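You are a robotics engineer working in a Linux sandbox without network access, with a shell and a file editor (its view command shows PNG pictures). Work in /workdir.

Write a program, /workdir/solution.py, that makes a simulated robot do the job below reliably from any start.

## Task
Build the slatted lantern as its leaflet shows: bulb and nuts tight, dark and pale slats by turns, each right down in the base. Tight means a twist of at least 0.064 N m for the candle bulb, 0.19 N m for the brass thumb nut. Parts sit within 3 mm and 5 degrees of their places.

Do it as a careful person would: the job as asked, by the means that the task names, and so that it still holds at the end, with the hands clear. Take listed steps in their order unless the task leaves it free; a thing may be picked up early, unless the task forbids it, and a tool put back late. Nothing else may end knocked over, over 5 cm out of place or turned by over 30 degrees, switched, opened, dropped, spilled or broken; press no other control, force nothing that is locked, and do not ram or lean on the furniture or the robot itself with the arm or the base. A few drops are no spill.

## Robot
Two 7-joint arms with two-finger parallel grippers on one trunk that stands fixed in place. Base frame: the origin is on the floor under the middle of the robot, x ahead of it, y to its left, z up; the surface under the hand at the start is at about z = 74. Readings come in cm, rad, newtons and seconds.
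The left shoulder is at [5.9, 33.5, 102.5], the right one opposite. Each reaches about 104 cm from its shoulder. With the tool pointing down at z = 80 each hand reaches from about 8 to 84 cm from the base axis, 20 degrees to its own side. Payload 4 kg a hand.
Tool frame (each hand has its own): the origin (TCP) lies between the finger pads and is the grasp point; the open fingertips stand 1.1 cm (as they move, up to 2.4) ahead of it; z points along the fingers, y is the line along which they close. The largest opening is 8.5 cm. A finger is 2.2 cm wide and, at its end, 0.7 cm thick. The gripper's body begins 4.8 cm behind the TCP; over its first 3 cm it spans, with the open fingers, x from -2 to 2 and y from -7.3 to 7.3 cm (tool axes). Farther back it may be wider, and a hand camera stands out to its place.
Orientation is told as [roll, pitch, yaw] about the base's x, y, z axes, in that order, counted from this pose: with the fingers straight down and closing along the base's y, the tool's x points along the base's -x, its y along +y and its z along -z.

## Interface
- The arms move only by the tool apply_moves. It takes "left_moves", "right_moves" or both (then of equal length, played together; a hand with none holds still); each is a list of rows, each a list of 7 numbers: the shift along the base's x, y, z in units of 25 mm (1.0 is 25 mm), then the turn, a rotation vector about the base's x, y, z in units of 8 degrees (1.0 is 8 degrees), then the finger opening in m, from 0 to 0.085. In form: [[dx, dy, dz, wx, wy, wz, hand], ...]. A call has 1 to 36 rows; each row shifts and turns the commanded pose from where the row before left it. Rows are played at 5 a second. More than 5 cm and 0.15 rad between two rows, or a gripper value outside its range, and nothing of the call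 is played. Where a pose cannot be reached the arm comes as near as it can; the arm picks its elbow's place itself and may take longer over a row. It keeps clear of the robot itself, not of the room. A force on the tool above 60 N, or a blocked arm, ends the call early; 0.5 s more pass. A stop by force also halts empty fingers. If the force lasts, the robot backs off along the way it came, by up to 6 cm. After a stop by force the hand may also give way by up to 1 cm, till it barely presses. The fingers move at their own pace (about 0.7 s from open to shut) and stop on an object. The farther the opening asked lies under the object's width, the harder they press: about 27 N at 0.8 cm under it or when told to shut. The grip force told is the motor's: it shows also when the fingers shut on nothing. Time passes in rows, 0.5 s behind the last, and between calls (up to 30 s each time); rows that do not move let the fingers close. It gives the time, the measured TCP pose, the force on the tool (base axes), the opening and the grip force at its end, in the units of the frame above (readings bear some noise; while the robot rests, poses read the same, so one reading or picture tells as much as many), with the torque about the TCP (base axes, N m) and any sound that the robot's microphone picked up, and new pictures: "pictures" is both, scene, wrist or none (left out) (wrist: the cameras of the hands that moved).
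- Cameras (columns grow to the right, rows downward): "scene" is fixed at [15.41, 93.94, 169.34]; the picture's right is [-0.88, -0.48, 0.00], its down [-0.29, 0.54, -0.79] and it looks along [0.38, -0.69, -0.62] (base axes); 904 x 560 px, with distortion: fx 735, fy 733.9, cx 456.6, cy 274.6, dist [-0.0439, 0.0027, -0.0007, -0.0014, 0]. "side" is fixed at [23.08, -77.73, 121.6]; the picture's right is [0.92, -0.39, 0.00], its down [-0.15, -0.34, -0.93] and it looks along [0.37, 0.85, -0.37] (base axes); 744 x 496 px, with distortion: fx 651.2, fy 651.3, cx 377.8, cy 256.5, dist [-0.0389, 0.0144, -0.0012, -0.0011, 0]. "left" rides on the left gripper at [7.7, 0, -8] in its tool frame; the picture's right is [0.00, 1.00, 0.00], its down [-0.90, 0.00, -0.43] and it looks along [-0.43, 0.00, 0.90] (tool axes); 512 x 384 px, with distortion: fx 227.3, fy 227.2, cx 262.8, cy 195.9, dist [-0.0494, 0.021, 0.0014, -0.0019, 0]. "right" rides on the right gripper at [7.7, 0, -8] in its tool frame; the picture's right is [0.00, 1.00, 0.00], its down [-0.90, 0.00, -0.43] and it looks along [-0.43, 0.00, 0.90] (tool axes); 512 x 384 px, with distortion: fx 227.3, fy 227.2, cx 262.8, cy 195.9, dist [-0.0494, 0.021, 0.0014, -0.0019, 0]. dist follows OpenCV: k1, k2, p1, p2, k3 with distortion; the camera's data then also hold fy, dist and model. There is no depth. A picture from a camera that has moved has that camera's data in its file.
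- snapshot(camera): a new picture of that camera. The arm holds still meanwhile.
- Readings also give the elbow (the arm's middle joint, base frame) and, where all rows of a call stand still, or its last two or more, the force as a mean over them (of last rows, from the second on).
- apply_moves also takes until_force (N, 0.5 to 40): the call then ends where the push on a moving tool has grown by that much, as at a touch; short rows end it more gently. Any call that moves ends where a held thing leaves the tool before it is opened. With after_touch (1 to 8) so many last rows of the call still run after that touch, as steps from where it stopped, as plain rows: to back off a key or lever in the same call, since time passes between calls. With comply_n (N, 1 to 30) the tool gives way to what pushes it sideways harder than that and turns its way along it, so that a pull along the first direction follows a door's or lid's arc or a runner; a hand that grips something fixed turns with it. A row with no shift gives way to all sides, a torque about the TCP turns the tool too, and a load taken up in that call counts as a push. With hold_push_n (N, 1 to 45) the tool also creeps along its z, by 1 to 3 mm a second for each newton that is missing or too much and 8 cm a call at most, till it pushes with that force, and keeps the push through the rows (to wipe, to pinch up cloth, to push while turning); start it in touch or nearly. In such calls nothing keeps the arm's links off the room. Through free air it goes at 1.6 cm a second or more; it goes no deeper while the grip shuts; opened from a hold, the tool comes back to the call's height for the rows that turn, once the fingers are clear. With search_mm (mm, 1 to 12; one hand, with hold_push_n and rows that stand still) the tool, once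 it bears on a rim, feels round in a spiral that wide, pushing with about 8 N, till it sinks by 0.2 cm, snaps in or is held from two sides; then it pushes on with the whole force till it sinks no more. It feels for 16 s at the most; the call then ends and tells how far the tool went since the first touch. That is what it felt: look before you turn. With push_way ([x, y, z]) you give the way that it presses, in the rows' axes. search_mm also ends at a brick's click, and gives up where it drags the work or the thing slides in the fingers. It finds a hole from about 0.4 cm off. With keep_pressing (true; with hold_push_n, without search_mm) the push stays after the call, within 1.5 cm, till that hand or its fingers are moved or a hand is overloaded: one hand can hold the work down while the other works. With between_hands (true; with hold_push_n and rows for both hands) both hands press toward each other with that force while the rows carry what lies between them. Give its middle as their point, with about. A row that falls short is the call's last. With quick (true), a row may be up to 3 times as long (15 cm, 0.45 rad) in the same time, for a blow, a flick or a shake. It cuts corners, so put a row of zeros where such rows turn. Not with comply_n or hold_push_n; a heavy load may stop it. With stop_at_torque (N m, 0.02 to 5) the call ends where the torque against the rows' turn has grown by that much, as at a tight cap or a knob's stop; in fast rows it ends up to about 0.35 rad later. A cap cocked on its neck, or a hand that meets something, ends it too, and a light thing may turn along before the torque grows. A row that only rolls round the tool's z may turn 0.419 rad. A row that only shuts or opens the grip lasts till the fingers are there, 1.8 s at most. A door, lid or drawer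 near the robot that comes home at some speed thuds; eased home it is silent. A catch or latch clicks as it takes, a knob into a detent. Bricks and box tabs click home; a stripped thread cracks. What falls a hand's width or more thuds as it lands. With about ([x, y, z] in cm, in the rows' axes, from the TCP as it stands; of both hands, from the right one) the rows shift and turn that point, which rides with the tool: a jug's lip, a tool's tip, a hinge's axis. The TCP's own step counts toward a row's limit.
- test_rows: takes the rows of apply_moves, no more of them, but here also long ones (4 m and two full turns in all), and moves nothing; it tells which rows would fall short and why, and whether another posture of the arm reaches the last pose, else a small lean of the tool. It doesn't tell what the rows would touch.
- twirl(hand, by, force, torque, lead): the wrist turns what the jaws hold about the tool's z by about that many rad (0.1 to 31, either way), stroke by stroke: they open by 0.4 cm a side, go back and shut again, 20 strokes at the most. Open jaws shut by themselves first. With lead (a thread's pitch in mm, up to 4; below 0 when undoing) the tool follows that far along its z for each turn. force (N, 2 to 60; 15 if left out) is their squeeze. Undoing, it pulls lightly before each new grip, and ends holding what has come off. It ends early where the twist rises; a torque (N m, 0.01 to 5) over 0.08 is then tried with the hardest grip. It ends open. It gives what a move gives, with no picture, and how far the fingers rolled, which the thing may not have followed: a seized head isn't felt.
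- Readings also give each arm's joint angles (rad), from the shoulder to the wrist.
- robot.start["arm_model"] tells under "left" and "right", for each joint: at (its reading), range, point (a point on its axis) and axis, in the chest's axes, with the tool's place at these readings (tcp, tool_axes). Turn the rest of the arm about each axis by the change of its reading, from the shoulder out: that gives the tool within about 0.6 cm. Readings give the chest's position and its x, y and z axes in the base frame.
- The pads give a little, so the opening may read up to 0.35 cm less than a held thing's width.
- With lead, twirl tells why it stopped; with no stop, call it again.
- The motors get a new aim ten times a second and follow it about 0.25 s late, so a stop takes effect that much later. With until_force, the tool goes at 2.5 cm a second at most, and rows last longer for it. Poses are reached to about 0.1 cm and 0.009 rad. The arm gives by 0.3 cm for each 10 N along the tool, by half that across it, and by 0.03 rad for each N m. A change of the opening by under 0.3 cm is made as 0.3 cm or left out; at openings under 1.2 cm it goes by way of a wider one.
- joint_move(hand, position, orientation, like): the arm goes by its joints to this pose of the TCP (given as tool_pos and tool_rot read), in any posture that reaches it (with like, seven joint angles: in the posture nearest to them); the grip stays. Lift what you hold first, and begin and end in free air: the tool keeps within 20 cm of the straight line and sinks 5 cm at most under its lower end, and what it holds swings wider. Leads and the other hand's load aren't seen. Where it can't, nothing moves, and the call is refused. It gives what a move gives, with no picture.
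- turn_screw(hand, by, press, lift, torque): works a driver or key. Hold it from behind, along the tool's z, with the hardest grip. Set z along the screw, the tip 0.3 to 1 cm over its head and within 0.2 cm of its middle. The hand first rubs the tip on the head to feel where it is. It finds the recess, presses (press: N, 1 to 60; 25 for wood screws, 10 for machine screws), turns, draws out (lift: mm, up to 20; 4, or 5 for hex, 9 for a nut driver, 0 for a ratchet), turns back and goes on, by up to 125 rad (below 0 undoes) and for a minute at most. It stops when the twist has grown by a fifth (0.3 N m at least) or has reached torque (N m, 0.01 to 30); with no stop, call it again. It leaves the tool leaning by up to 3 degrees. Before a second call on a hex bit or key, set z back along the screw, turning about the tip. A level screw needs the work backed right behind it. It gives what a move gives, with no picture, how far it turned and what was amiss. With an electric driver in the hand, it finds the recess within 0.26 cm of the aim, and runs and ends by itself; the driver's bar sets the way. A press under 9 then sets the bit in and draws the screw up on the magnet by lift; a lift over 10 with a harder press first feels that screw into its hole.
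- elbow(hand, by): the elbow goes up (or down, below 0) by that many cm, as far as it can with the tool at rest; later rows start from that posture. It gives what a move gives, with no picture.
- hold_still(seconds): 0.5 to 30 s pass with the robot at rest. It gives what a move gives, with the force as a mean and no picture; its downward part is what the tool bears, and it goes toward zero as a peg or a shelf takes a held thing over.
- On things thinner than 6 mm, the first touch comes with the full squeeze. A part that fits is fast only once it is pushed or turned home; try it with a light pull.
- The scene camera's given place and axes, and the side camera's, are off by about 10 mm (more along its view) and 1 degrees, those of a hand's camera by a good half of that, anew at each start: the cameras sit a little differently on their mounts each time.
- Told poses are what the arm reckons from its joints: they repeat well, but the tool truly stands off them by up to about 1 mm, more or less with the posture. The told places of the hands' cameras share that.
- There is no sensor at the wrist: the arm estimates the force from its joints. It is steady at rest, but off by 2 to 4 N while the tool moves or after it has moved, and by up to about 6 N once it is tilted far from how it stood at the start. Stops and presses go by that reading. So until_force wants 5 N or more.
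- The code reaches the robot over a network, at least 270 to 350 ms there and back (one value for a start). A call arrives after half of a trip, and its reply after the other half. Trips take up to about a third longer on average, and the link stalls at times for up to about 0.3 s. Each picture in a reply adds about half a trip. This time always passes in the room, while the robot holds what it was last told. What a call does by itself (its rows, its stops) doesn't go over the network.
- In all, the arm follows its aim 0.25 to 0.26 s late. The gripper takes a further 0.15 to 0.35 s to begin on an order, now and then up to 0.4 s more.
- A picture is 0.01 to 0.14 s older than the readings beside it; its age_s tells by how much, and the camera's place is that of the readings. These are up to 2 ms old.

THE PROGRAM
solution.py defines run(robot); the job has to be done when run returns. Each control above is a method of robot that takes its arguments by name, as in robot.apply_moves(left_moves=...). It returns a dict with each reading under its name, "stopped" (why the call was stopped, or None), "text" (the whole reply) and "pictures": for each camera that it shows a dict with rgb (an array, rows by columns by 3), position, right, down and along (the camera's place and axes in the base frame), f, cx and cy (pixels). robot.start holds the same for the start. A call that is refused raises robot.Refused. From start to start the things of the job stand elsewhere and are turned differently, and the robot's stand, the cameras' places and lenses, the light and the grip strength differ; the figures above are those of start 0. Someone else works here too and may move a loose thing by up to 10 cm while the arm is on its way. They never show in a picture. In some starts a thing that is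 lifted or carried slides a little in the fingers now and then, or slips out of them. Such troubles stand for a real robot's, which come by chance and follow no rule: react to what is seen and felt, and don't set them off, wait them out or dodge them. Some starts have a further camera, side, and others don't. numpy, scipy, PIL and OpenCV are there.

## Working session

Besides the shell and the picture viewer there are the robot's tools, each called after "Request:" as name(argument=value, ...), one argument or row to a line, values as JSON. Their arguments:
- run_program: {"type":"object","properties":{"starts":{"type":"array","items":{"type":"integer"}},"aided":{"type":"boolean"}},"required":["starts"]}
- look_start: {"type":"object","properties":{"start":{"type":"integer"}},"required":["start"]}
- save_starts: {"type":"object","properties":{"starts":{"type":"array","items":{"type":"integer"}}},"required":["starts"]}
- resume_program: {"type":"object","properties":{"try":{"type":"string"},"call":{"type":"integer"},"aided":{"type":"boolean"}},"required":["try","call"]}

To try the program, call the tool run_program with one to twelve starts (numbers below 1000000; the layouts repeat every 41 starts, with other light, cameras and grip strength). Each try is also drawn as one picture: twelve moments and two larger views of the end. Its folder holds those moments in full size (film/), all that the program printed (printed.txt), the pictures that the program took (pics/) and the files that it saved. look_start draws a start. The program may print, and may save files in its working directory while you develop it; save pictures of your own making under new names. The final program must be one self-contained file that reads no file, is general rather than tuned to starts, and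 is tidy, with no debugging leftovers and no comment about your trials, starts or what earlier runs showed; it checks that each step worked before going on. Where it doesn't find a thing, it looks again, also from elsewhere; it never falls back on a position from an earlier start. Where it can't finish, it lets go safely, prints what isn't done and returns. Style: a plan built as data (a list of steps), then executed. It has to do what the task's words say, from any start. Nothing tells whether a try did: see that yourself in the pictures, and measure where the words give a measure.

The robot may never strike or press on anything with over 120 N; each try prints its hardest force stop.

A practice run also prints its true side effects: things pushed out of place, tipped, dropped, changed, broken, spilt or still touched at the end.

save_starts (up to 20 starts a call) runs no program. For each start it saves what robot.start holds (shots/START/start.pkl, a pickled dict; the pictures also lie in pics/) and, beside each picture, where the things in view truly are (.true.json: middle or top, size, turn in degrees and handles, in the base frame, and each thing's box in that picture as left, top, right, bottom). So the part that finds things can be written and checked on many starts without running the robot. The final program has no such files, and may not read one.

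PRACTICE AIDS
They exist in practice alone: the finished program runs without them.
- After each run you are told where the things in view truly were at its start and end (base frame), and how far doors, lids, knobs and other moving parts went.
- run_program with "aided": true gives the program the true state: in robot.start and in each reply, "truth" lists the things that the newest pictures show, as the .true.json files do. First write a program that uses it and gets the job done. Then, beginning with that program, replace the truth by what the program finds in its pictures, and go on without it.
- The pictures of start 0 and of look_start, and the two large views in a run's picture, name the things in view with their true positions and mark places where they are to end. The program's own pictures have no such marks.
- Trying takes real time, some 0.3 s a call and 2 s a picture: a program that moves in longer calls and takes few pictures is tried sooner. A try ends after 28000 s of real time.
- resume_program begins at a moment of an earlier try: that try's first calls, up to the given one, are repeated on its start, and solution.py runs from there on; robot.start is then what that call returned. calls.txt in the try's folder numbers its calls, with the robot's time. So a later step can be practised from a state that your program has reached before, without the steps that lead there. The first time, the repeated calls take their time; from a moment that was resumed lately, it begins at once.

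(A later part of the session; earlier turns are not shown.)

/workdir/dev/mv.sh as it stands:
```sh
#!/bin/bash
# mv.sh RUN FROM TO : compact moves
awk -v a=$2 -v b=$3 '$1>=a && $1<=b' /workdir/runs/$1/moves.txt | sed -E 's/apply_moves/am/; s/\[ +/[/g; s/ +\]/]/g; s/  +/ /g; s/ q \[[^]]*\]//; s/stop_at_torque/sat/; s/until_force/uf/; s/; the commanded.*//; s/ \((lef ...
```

```bash
cd /workdir/dev; W=330 ./mv.sh 021_start138 994 1008 | grep -v snap; sed -n 45,56p ../runs/021_start83/log.txt | cut -c1-200; grep -n "fell short\|falls short\|would meet\|could not" ../runs/021_start83/moves.txt | cut -c1-600 | head
```

```text
995 t=2855.3 am l 1 [63.42 17.21 81.83] yaw 42 lean 11 f [0.0 0.6 0.1] tq [-0.11 0.15 -0.17] op 4.21 sq 0.1 stops so far: 1 the hardest at 60 N
996 t=2857.8 am l 5 {'uf': 12} [63.39 17.07 77.78] yaw 42 lean 11 f [0.9 -0.3 -0.2] tq [0.2 0.21 0.08] op 4.21 sq 0.1 stops so far: 1 the hardest at 60 N
997 t=2859.4 am l 1 [63.38 17.07 77.87] yaw 42 lean 11 f [0.8 -0.7 -0.7] tq [0.23 0.21 0.03] op 2.39 sq 24.5 stops so far: 1 the hardest at 60 N
998 t=2862.6 am l 11 [63.36 17.04 97.96] yaw 42 lean 11 f [-0.9 1.6 -1.3] tq [-0.35 0.08 0.0] op 2.39 sq 24.4 stops so far: 1 the hardest at 60 N
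999 t=2864.0 am l 2 [63.33 17.29 97.77] yaw 45 lean 15 f [0.3 1.2 1.3] tq [-0.39 0.16 0.09] op 2.39 sq 24.5 stops so far: 1 the hardest at 60 N
1001 t=2867.9 am l 11 [63.28 17.23 79.32] yaw 45 lean 15 f [-0.1 0.4 0.9] tq [0.04 0.11 0.17] op 1.69 sq 1.4 stops so far: 1 the hardest at 60 N
1002 t=2868.6 am l 10 [63.28 17.24 79.45] yaw 45 lean 15 f [-0.2 0.1 0.3] tq [0.06 0.17 0.06] op 1.48 sq 0.0 stops so far: 1 the hardest at 60 N | stopped in row 1: the held thing left the tool
1003 t=2871.8 am l 10 [63.27 17.2 97.51] yaw 45 lean 15 f [-0.1 0.5 -0.8] tq [-0.2 0.25 -0.09] op 1.48 sq 0.1 stops so far: 1 the hardest at 60 N
1004 t=2873.9 am r 6 [53.19 14.19 97.6] yaw 15 lean 35 f [-0.6 -0.3 1.5] tq [-0.09 0.17 -0.11] op 8.53 sq 0.1 stops so far: 1 the hardest at 60 N
1005 t=2879.1 am l 21 [57.22 32.59 102.84] yaw -157 lean 16 f [0.1 -0.1 -0.1] tq [0.11 0.12 -0.03] op 8.53 sq 0.1 stops so far: 1 the hardest at 60 N
1006 t=2884.2 am l 21 [51.07 47.88 108.02] yaw 0 lean 20 f [0.4 0.0 -0.1] tq [-0.14 0.05 0.08] op 8.53 sq 0.1 stops so far: 1 the hardest at 60 N
1007 t=2886.9 am r 9 [51.07 -19.85 108.05] yaw 25 lean 8 f [0.6 0.6 2.5] tq [-0.07 0.12 0.03] op 8.53 sq 0.2 stops so far: 1 the hardest at 60 N
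    sight 66 lr brass collar: [66.75  0.76 81.17] ax [2.8 0.4] tilt 2.8 hd -0.1 moved [-0.19 -0.09 -0.02] 0.8deg merit 0.56 agr 0.59 seen 1.52 cpu 0.3
    steer 71 x5 miss [0.02 0.1  0.03] ax [-0.24  0.46] tool [66.8   1.12 83.47] yaw -0 lean 23
    sight 73 lr brass collar: [66.99  0.96 81.08] ax [-0.   0.5] tilt 0.5 hd -0.2 moved [-0.05 -0.04 -0.02] 0.2deg merit 0.54 agr 0.59 seen 1.58 cpu 0.3
    steer 73 x0 miss [-0.03  0.06  0.01] ax [-0.02  0.48] tool [66.8   1.12 83.47] yaw -0 lean 23
    lower 74 short 2.78 miss [0.03 0.08] f [-1.   2.1 -2.5] op 5.68 TOUCH
    sight 76 lr brass collar: [66.99  0.93 80.52] ax [15.8 -0.6] tilt 15.8 hd -0.6 moved [-0.06 -0.06  0.26] 15.7deg merit 0.52 agr 0.60 seen 1.48 cpu 0.3
collar over the socket: the left arm stopped: the arm fell short
  RECOVER 80
    meet 83 left 7 None cpu 0.8
    meet 83 left 7 [ 49.78   1.46 106.24] yaw 90 lean 70 | take [ 49.99  -0.9  106.3 ] yaw -165 lean 71 | grip [-0.    0.   -0.25] yaw 143 lean 180 5.66 cpu 0.8
    sight 85 l brass collar: [ 49.87  -0.76 106.18] ax [ 0.7 70. ] tilt 110.0 hd -89.8 moved [-0.07 -0.04  0.02] 1.4deg merit 0.57 agr 0.57 seen 0.91 cpu 0.1
    sight 88 lr brass collar: [ 49.73  -0.85 106.19] ax [ 0.6 72.1] tilt 107.9 hd -90.4 moved [-0.13 -0.09  0.01] 2.1deg merit 0.58 agr 0.70 seen 1.94 cpu 0.3
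510:495 t=1289.0 apply_moves r 25  [ 46.12   5.35 105.33] yaw -0 lean 35 f [-2.5, 2.4, -2.5] tq [-0.4, -0.36, -0.14] op 8.52 sq 0.0 q [ 0.37  0.6  -1.11  1.54  1.17  1.37  1.46] right hand out of reach, approached as far as the arm can: row 25 (row 25: the arm would meet the other arm; short by 1.5 cm and 0.0 rad)
516:501 t=1301.8 apply_moves r 13  [ 46.04   5.27 105.32] yaw -1 lean 34 f [-1.8, 2.3, -1.4] tq [-0.33, -0.23, -0.14] op 8.52 sq 0.0 q [ 0.36  0.6  -1.11  1.53  1.15  1.37  1.46] right hand out of reach, approached as far as the arm can: row 13 (row 13: the arm would meet the other arm; short by 1.3 cm and 0.017 rad)
522:507 t=1315.4 apply_moves r 13  [ 46.14   4.79 105.46] yaw -1 lean 34 f [-1.6, 3.0, 1.1] tq [-0.44, -0.03, -0.25] op 8.52 sq 0.2 q [ 0.35  0.59 -1.11  1.53  1.14  1.36  1.48] right hand out of reach, approached as far as the arm can: row 13 (row 13: the arm would meet the other arm; short by 1.8 cm and 0.035 rad)
528:513 t=1327.0 apply_moves r 13  [ 45.96   4.87 105.23] yaw -1 lean 34 f [-3.6, -0.1, -0.2] tq [-0.07, -0.22, 0.0] op 8.52 sq 0.1 q [ 0.37  0.58 -1.08  1.54  1.13  1.35  1.47] right hand out of reach, approached as far as the arm can: row 13 (row 13: the arm would meet the other arm; short by 1.8 cm and 0.035 rad)
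534:519 t=1343.4 apply_moves r 13  [ 46.1    5.94 105.42] yaw -1 lean 34 f [-1.9, 1.8, -0.9] tq [-0.33, -0.18, -0.16] op 8.52 sq 0.2 q [1.17 0.37 0.18 1.55 0.54 0.95 1.86] right hand out of reach, approached as far as the arm can: row 13 (row 13: the arm would meet the other arm; short by 1.0 cm and 0.017 rad)
```

```bash
cd /workdir/dev; wc -l src/*.py; cat src/h_steps.py
```

```text
   228 src/a_geom.py
   232 src/b_arm.py
   172 src/c_kit.py
   357 src/d_plan.py
   291 src/e_view.py
   375 src/f_find.py
   141 src/g_cell.py
   434 src/h_steps.py
    85 src/i_run.py
  2315 total


# ----------------------------------------------------------------------------------------------
# Taking, placing and tightening
# ----------------------------------------------------------------------------------------------

SQUEEZE = 0.9                               # how far under a part's width the fingers are sent
NUT_TWIST, BULB_TWIST = 0.23, 0.1           # N m; a margin above what counts as tight
NUT_PITCH, NUT_SQUEEZE = 0.08, 26.0         # with this squeeze the pads slip on a nut before its thread is harmed
HOME = {NUT: 0.18, SLEEVE: 0.7, DARK_SLAT: 0.9, PALE_SLAT: 0.9}     # from this high a part settles by itself
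RIMS = dict.fromkeys(SLATS, (1.5, 15.5))    # at these heights above its seat a slat enters a slot
RESTING_SLACK = (0.15, 0.15, 0.03, 0.01, 0.01, 0.01)
BULB_TRAVEL, NUT_TRAVEL = 0.9, 0.46         # from the thread's start to tight


@dataclass
class Seat:
    """Where a kind of part is to rest."""
    kind: Kind
    place: np.ndarray                       # in the lantern's frame
    gate: float                             # the height above it at which the part is lined up
    guide: Kind = None                      # what it goes into, where that has some play

    def goal(self, bench):
        place = bench.lantern @ self.place
        guide = min(bench.all(self.guide), key=lambda part: length(part.middle() - place[:3, 3]), default=None)
        if guide is None:
            return place
        mouth = np.array([*place[:2, 3], guide.middle()[2]])
        shift = (carry(guide.place @ inverse(guide.seat), mouth) - mouth) * (1, 1, 0)
        if guide.kind is FRAME:
            return turned(place, np.cross(Z, shift) / FRAME_TOP, carry(place, 1.5 * Z))
        return shifted(place, shift)

    def occupant(self, bench):
        foot = self.goal(bench)[:3, 3]
        return next((part for part in bench.all(self.kind) if length(part.place[:3, 3] - foot) < 1.2 and tilt(part.place) < 15 * DEG), None)


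def come_down(arm, path, level):
    """Follows a column from the hand's height down to a level."""
    arm.go([p for p in path[::-1] if level - 0.01 < p[2, 3] < arm.tool[2, 3] + 0.5])


def reach_in(arm, tool, name):
    """The last few centimetres of an open hand's way, ready to stop at a touch."""
    if arm.nudge(tool, 1.0, until_force=12):
        raise Trouble(f"the {arm.side} hand met something at the {name}")
    if np.abs(arm.tool[:3, 3] - tool[:3, 3]).max() > 0.1:
        arm.nudge(tool)


def close_in(cell, arm, held, tool, opening):
    """Brings the open hand down round a loose part, and keeps an eye on the part on the way."""
    part, rise = held.part, rise_needed(tool, cell.bench.ceiling())
    near = tool[2, 3] + rise_needed(tool, carry(part.place, part.kind.skin())[:, 2].max() + 0.8)
    arm.grip = opening
    cell.travel(arm, column(arm, tool, 2.0, rise))
    for _ in range(2 if arm.tool[2, 3] > near + 6 else 1):
        body = cell.sight(part, [arm], RESTING_SLACK, None, grid(1.5, 1.5, 0, 0.15), grid(0, 0, 18 * DEG * (tilt(part.place) > 0.5), 6 * DEG))
        if body.seen > 0.3 and not body.is_there():
            raise Trouble(f"the {part.kind.name} is not where it was")
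        tool = twin(part.kind, part.place, tool @ held.offset) @ inverse(held.offset)
        come_down(arm, column(arm, tool, 2.0, rise), near)
    reach_in(arm, tool, part.kind.name)


def take_hold(arm, held):
    """Shuts the fingers on a part."""
    part = held.part
    arm.set_grip(held.width - SQUEEZE)
    if not arm.grips_something(held.width):
        raise Trouble(f"the {arm.side} hand did not get hold of the {part.kind.name}")
    offset = inverse(arm.tool) @ twin(part.kind, part.place, arm.tool @ held.offset)
    arm.held = replace(held, offset=pose((offset[0, 3], held.offset[1, 3], offset[2, 3]), held.offset[:3, :3]))


def let_go(arm):
    if arm.squeeze > 3:
        arm.set_grip(arm.opening + RELEASE_PLAY)
    arm.held = None


def pick(cell, transfer):
    arm, held = transfer.arm, transfer.held
    close_in(cell, arm, held, transfer.pick, transfer.opening)
    take_hold(arm, held)
    arm.go(column(arm, arm.tool, draw_out(cell.bench, held.part), rise_needed(arm.tool, cell.bench.ceiling(), arm.held))[1:])


def hand_over(cell, choice, interim):
    """Passes the held part to the other hand, which takes it with one of some grips; tells whether there was a way."""
    giver = cell.carrier()
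    taker, part = cell.other(giver), giver.held.part
    for _ in range(3):
        meeting = best_handover(giver, taker, cell.bench, choice)
        if meeting is None:
            return False
        given, taken, held = meeting
        cell.travel(giver, [given])
        if cell.sight_held(giver, both=False) < 0.7:
            break
    taker.grip, leaving = held.width + RELEASE_PLAY, taker
    cell.move(taker, taken @ pose(-APPROACH * Z))
    try:
        for distance in 4.0, 2.5:
            cell.sight_held(giver)
            taken = twin(part.kind, part.place, taken @ held.offset) @ inverse(held.offset)
            taker.go([taken @ pose(-distance * Z)])
        reach_in(taker, taken, part.kind.name)
        take_hold(taker, replace(held, interim=interim))
        leaving = giver
    finally:
        let_go(leaving)
        leaving.go([leaving.tool @ pose(-APPROACH * Z)])
    cell.park(giver)
    return True


def regrip(cell, seat):
    """Gets the held part a step nearer to a grip with which it can go into its seat."""
    part, taker = cell.carrier().held.part, cell.other(cell.carrier())
    final = placing_grips(taker, cell.bench, part, seat.goal(cell.bench), seat.gate)
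    if part.kind is NUT or not (hand_over(cell, final, False) or hand_over(cell, grips(part.kind, (90, -90, 180)), True)):
        put_away(cell)
        raise Trouble(f"the {part.kind.name} could not be put in its place as it was held")


def steer(arm, goal):
    """Brings the held part's foot over a pose, and its axes onto it, by the arm's readings."""
    kind = arm.held.part.kind
    least = max(0.35 * DEG, 0.06 / np.ptp(kind.skin(), axis=0).max())
    for count in range(5):
        place = arm.load()
        swing = turn_vector(twin(kind, goal, place)[:3, :3] @ place[:3, :3].T)
        swing *= (np.abs(swing) > least) & (count < 2)
        if not swing.any() and (np.abs(goal[:3, 3] - place[:3, 3]) < (0.06, 0.06, 0.2)).all():
            return
        why = arm.nudge(pose(goal[:3, 3], turn(swing) @ place[:3, :3]) @ inverse(arm.held.offset))
        if why:
            raise Trouble(f"the {arm.side} arm stopped: {why}")


def lower(arm, goal, force):
    """Lowers the held part toward a pose till it bears, gently at first and wherever it may catch."""
    way, rims = goal[:3, 2] if tilt(goal) < 3 * DEG else Z, RIMS.get(arm.held.part.kind, ())
    height, steps = arm.load()[2, 3] - goal[2, 3], [0.0]
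    while steps[-1] < height + 0.3:
        pace = 0.1 if any(-0.6 < height - steps[-1] - rim < 0.6 for rim in rims) else 0.25 if steps[-1] < 1.2 else 0.55
        steps.append(min(steps[-1] + pace, height + 0.3))
    arm.follow([shifted(arm.aim, -step * way) for step in steps], until_force=force)
    if not arm.grips_something(arm.held.width):
        raise Trouble(f"the {arm.held.part.kind.name} slipped out of the {arm.side} hand")


def above(goal, height):
    return shifted(goal, height * (goal[:3, 2] if tilt(goal) < 3 * DEG else Z))


def bring_over(cell, seat):
    """Carries the held part to the gate above its seat, and tells in which hand."""
    bench = cell.bench
    for _ in range(7):
        arm = cell.carrier()
        held = arm.held
        tool = None if held.interim else best_column(arm, bench, held, seat.goal(bench), seat.gate, held.width + RELEASE_PLAY, leeway=0.13)[1]
        if tool is None:
            regrip(cell, seat)
            continue
        path = column(arm, tool, seat.gate, rise_needed(tool, bench.ceiling(), held))
        cell.travel(arm, path)
        if cell.sight_held(arm, both=False) < 0.6:
            low = [p for p in path if p[2, 3] - tool[2, 3] < seat.gate + 0.01]
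            cell.watch(arm, low, held)
            come_down(arm, path, low[-1][2, 3])
            return arm
    raise Trouble(f"the {seat.kind.name} does not sit still in the hand")


def line_up(cell, arm, seat, aside=(0, 0)):
    """Steers the held part by sight to the gate above its seat."""
    for _ in range(3):
        cell.sight_held(arm)
        goal = shifted(above(seat.goal(cell.bench), seat.gate), (*aside, 0))
        miss = length(goal[:2, 3] - arm.load()[:2, 3])
        steer(arm, goal)
        if miss < 0.3:
            break


def insert(cell, arm, seat):
    """Lines the held part up and lowers it till it is home; where it catches, it is eased and tried again."""
    bench, searches = cell.bench, 0
    asides = [(seat.goal(bench)[:3, :3] @ way)[:2] * 0.12 for way in (0 * X, X, -X, Y, -Y, 0 * X)]
    line_up(cell, arm, seat)
    for count in range(9):
        lower(arm, seat.goal(bench), 11 if count else 8)
        cell.sight_held(arm)
        short = arm.load()[2, 3] - seat.goal(bench)[2, 3]
        if short < HOME.get(seat.kind, 0.35):
            return
        if seat.kind not in SLATS and searches < min(3, 1 + count // 2 if short < seat.gate - 0.8 else (count + 1) // 2):
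            searches += 1
            arm.follow([], rest=2, hold_push_n=10, search_mm=4, push_way=[0, 0, -1])
            arm.aim = arm.tool.copy()
        elif not asides:
            break
        elif seat.kind in SLATS:
            arm.go(line(arm.tool, shifted(arm.tool, (seat.gate - short) * Z)))
            line_up(cell, arm, seat, asides.pop(0))
        else:
            steer(arm, shifted(above(seat.goal(bench), min(short + 0.6, seat.gate)), (*asides.pop(0), 0)))
    raise Trouble(f"the {seat.kind.name} does not go into its place")


def withdraw(cell, arm):
    """Lets go of what the hand holds, and rises."""
    let_go(arm)
    arm.go(column(arm, arm.tool, 2.0, rise_needed(arm.tool, cell.bench.ceiling()))[1:])


def settled(part, goal):
    """Tells whether a part rests at a pose, and if so takes it as fitted there."""
    goal = twin(part.kind, goal, part.place)
    near = length(part.middle() - carry(goal, part.kind.height / 2 * Z)) < 0.28 and gap_between(goal, part.place)[1] < 4.5 * DEG
    part.seat = goal if near else None
    return near


def confirm(cell, part, goal, felt=False):
    """Looks whether a part rests at a pose. Of one that was felt tight on its thread only the height is in doubt."""
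    part.place, part.seat = twin(part.kind, goal, part.place), None
    body = cell.sight(part, cell.arms, (0.15, 0.15, 0.3, 0.02, 0.02, 0.02), None, grid(0, 0, 2.0, 0.1))
    if felt:
        part.place = shifted(goal, body.is_there() * (part.place - goal)[2, 3] * Z)
    if not ((felt or body.is_there()) and settled(part, goal)):
        raise Trouble(f"the {part.kind.name} is not seen in its place")


def free_spots(bench, part):
    """The roomiest spots on the mat, one on each side of the base; the nearer to the robot the better."""
    spots = grid(9, 26, 0, 1.0) + (*bench.lantern[:2, 3], bench.floor + 1) - 4 * X
    room = openness(bench, spots, part) - 0.1 * spots[:, 0]
    best = [np.argmax(np.where(side * (spots[:, 1] - bench.lantern[1, 3]) > 0, room, -np.inf)) for side in (-1, 1)]
    return [spots[k] * (1, 1, 0) for k in sorted(best, key=lambda k: -room[k])]


def stopovers(bench, part):
    """Seats at which a part may be set down to be taken anew, the upright ones first."""
    kind = part.kind
    if kind is BULB:
        places = [(holder.place @ pose(0.3 * Z), HOLDER) for holder in bench.all(HOLDER)]
    elif kind in SLATS:
        places = [(rack.place @ slot, RACK) for rack in bench.all(RACK) for slot in RACK_SLOTS]
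    else:
        places = []
    for lean in kind.rests:
        poses = list(resting_poses(kind, bench.floor, [lean]))
        places += [(shifted(place, spot), None) for spot in free_spots(bench, part) for place in poses[::len(poses) // 8 + 1]]
    others = [other for other in bench.parts if other is not part]
    return [Seat(kind, inverse(bench.lantern) @ place, 4.0 if guide else 1.5, guide)
            for place, guide in places if not collides(Part(kind, place), others)]


def set_down(cell, seat):
    arm = bring_over(cell, seat)
    insert(cell, arm, seat)
    withdraw(cell, arm)


def put_away(cell, _=None):
    """Sets down what a hand holds."""
    arm = cell.carrier()
    if arm:
        arm.held.interim, opening = False, arm.held.width + RELEASE_PLAY
        for stop in stopovers(cell.bench, arm.held.part):
            if best_column(arm, cell.bench, arm.held, stop.goal(cell.bench), stop.gate, opening)[1] is not None:
                return set_down(cell, stop)
        raise Trouble(f"there is no place to set the {arm.held.part.kind.name} down")


def fetch(cell, seat):
    """Takes up a loose part for a seat; one that has gone astray comes first."""
    bench, goal = cell.bench, seat.goal(cell.bench)
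    for _ in range(4):
        parts = bench.loose(seat.kind)
        if not parts:
            raise Trouble(f"no {seat.kind.name} is in sight")
        astray = [part for part in parts if bench.surrounds(part) or tilt(part.place) > 10 * DEG and part.kind is not NUT]
        for group in [[part] for part in astray] + [parts] * (len(parts) > len(astray)):
            transfer = best_transfer(cell.arms, bench, group, goal, seat.gate, grips(seat.kind))
            if transfer is None and seat.kind is not NUT:
                handicaps = {arm: 0 if placing_grips(cell.other(arm), bench, group[0], goal, seat.gate) else 1 for arm in cell.arms}
                transfer = best_pick(handicaps, bench, group[0])
            if transfer:
                return pick(cell, transfer)
        if not (seat.kind is NUT and restage(cell, parts[0])):
            shove(cell, parts[0])
    raise Trouble(f"no {seat.kind.name} can be taken to its place")


def restage(cell, part):
    """Sets a part down upright, or else so that it can be righted further next; tells whether there was a way."""
    bench, place, stops = cell.bench, part.place, stopovers(cell.bench, part)

    def way(start, stop):
        part.place = start
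        transfer = best_transfer(cell.arms, bench, [part], stop.goal(bench), stop.gate, makeshift_grips(part.kind))
        part.place = place
        return transfer

    for stop in stops:
        transfer, better = way(place, stop), [other for other in stops if tilt(other.place) < tilt(stop.place) - 45 * DEG]
        if transfer and (not better or any(way(stop.goal(bench), other) for other in better)):
            pick(cell, transfer)
            set_down(cell, stop)
            return True
    return False


def shove(cell, part):
    """Pushes a part that no grip gets at into the open, and looks where it came to lie."""
    poke = best_shove(cell.arms, cell.bench, part)
    if poke is None:
        raise Trouble(f"the {part.kind.name} cannot be taken as it lies")
    arm, arm.grip, path = poke
    way_down = column(arm, path[0], 1.0, rise_needed(path[0], cell.bench.ceiling()))
    cell.travel(arm, path[::6] + way_down)
    come_down(arm, way_down, cell.bench.floor + 7)
    reach_in(arm, path[0], part.kind.name)
    arm.follow(path[1:], until_force=9)
    arm.go([shifted(arm.tool, -0.5 * unit((path[-1] - path[0])[:3, 3]))])
    arm.go(column(arm, arm.tool, 1.0, rise_needed(arm.tool, cell.bench.ceiling()))[1:])
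    cell.survey()


def mount(cell, seat):
    """Puts a part into its seat. The bulb stays in the hand, to be screwed in."""
    if not cell.carrier():
        part = seat.occupant(cell.bench)
        if part and settled(part, seat.goal(cell.bench)):
            return
        fetch(cell, seat)
    arm = bring_over(cell, seat)
    part = arm.held.part
    insert(cell, arm, seat)
    if seat.kind is not BULB:
        withdraw(cell, arm)
        confirm(cell, part, seat.goal(cell.bench))


def screw_bulb(cell, seat):
    bench, hold = cell.bench, BULB.holds[0]
    arm, bulb = cell.carrier(), bench.all(BULB)[0]
    held = Hold(bulb, inverse(grip_pose(BULB, hold, 0)), hold[2])
    if arm is None or angle_between(arm.tool[:3, 2], -Z) > 3 * DEG or length(arm.tool[:2, 3] - bench.lantern[:2, 3]) > 0.25:
        if arm:
            withdraw(cell, arm)
        options = [(*best_column(arm, bench, held, seat.goal(bench), 2.0, hold[2] + 1.8), arm) for arm in cell.arms]
        _, tool, arm = min(options, key=lambda option: option[0])
        if tool is None:
            raise Trouble("the bulb is out of reach")
        close_in(cell, arm, held, tool, hold[2] + 1.8)
    arm.held, firm = None, False
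    for _ in range(5):
        arm.read(cell.robot.twirl(hand=arm.side, by=24, force=15, torque=BULB_TWIST, lead=2.8))
        firm = "torque asked for" in arm.reply["text"] and arm.reply["fingers rolled"] < 1.0
        if firm:
            break
    arm.aim, arm.grip = arm.tool.copy(), arm.opening
    withdraw(cell, arm)
    confirm(cell, bulb, above(seat.goal(bench), -BULB_TRAVEL), firm)
    if not firm:
        raise Trouble("the bulb does not get tight")


def screw_nut(cell, seat):
    """Runs a nut down stroke by stroke till the pads ride over its corners, and then measures its twist."""
    bench, width = cell.bench, NUT.holds[0][2]
    nut, goal = seat.occupant(bench), above(seat.goal(bench), -NUT_TRAVEL)
    if nut is None:
        mount(cell, seat)
        nut = seat.occupant(bench)
    seen, nut.place = nut.place, above(goal, 0.2)
    arm, stroke = best_stroke(cell.arms, bench, nut)
    nut.place = seen
    if arm is None:
        raise Trouble("the nut is out of reach")
    arm.grip = width + RELEASE_PLAY
    path = column(arm, stroke[0], 2.0, rise_needed(stroke[0], bench.ceiling()))
    cell.travel(arm, path + stroke[::2] + path[-1:])
    come_down(arm, path, stroke[0][2, 3] + 2.0)
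    reach_in(arm, stroke[0], NUT.name)
    stroke = [shifted(p, arm.aim[:3, 3] - stroke[0][:3, 3] - NUT_PITCH * k / 24 * Z) for k, p in enumerate(stroke)]
    span, bite = (len(stroke) - 1) / 24, SQUEEZE
    free_turns = (seen[2, 3] - goal[2, 3] - 0.15) / NUT_PITCH

    def turn_back():
        at = np.argmin([gap_between(p, arm.tool)[1] for p in stroke])
        arm.grip = width + RELEASE_PLAY
        arm.follow([arm.aim] + stroke[at::-1], quick=True)

    for turns in np.arange(span, 13, span):
        arm.grip, widths = width - bite, []
        for leg in [stroke] if turns < free_turns else [stroke[:-2], stroke[-2:-1], stroke[-1:]]:
            why = arm.follow(leg, quick=True)
            widths.append(arm.opening)
            if why:
                break
        if not arm.grips_something(width):
            raise Trouble("the nut is not between the fingers")
        bite = np.clip(bite * math.sqrt(NUT_SQUEEZE / max(arm.squeeze, 1)), 0.5, 1.3)
        turn_back()
        if why or np.ptp(widths) > 0.06:
            if is_tight(arm, nut, stroke, width - bite):
                withdraw(cell, arm)
                return confirm(cell, nut, goal, felt=True)
            turn_back()
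    raise Trouble("the nut does not get tight")


def is_tight(arm, nut, stroke, grip):
    """Turns a nut on in small steps and lets go after each; the drop in the felt twist is what the nut bore."""
    def twist():
        return (arm.torque + np.cross((arm.tool[:3, 3] - nut.middle()) / 100, arm.force))[2]

    for tool in [p for a, b in zip(stroke[:3], stroke[1:]) for p in line(a, b, 1, 8 * DEG)]:
        arm.grip = grip
        arm.follow([arm.aim, tool])
        borne = twist()
        arm.set_grip(NUT.holds[0][2] + RELEASE_PLAY)
        if borne - twist() > NUT_TWIST:
            return True
    return False
```

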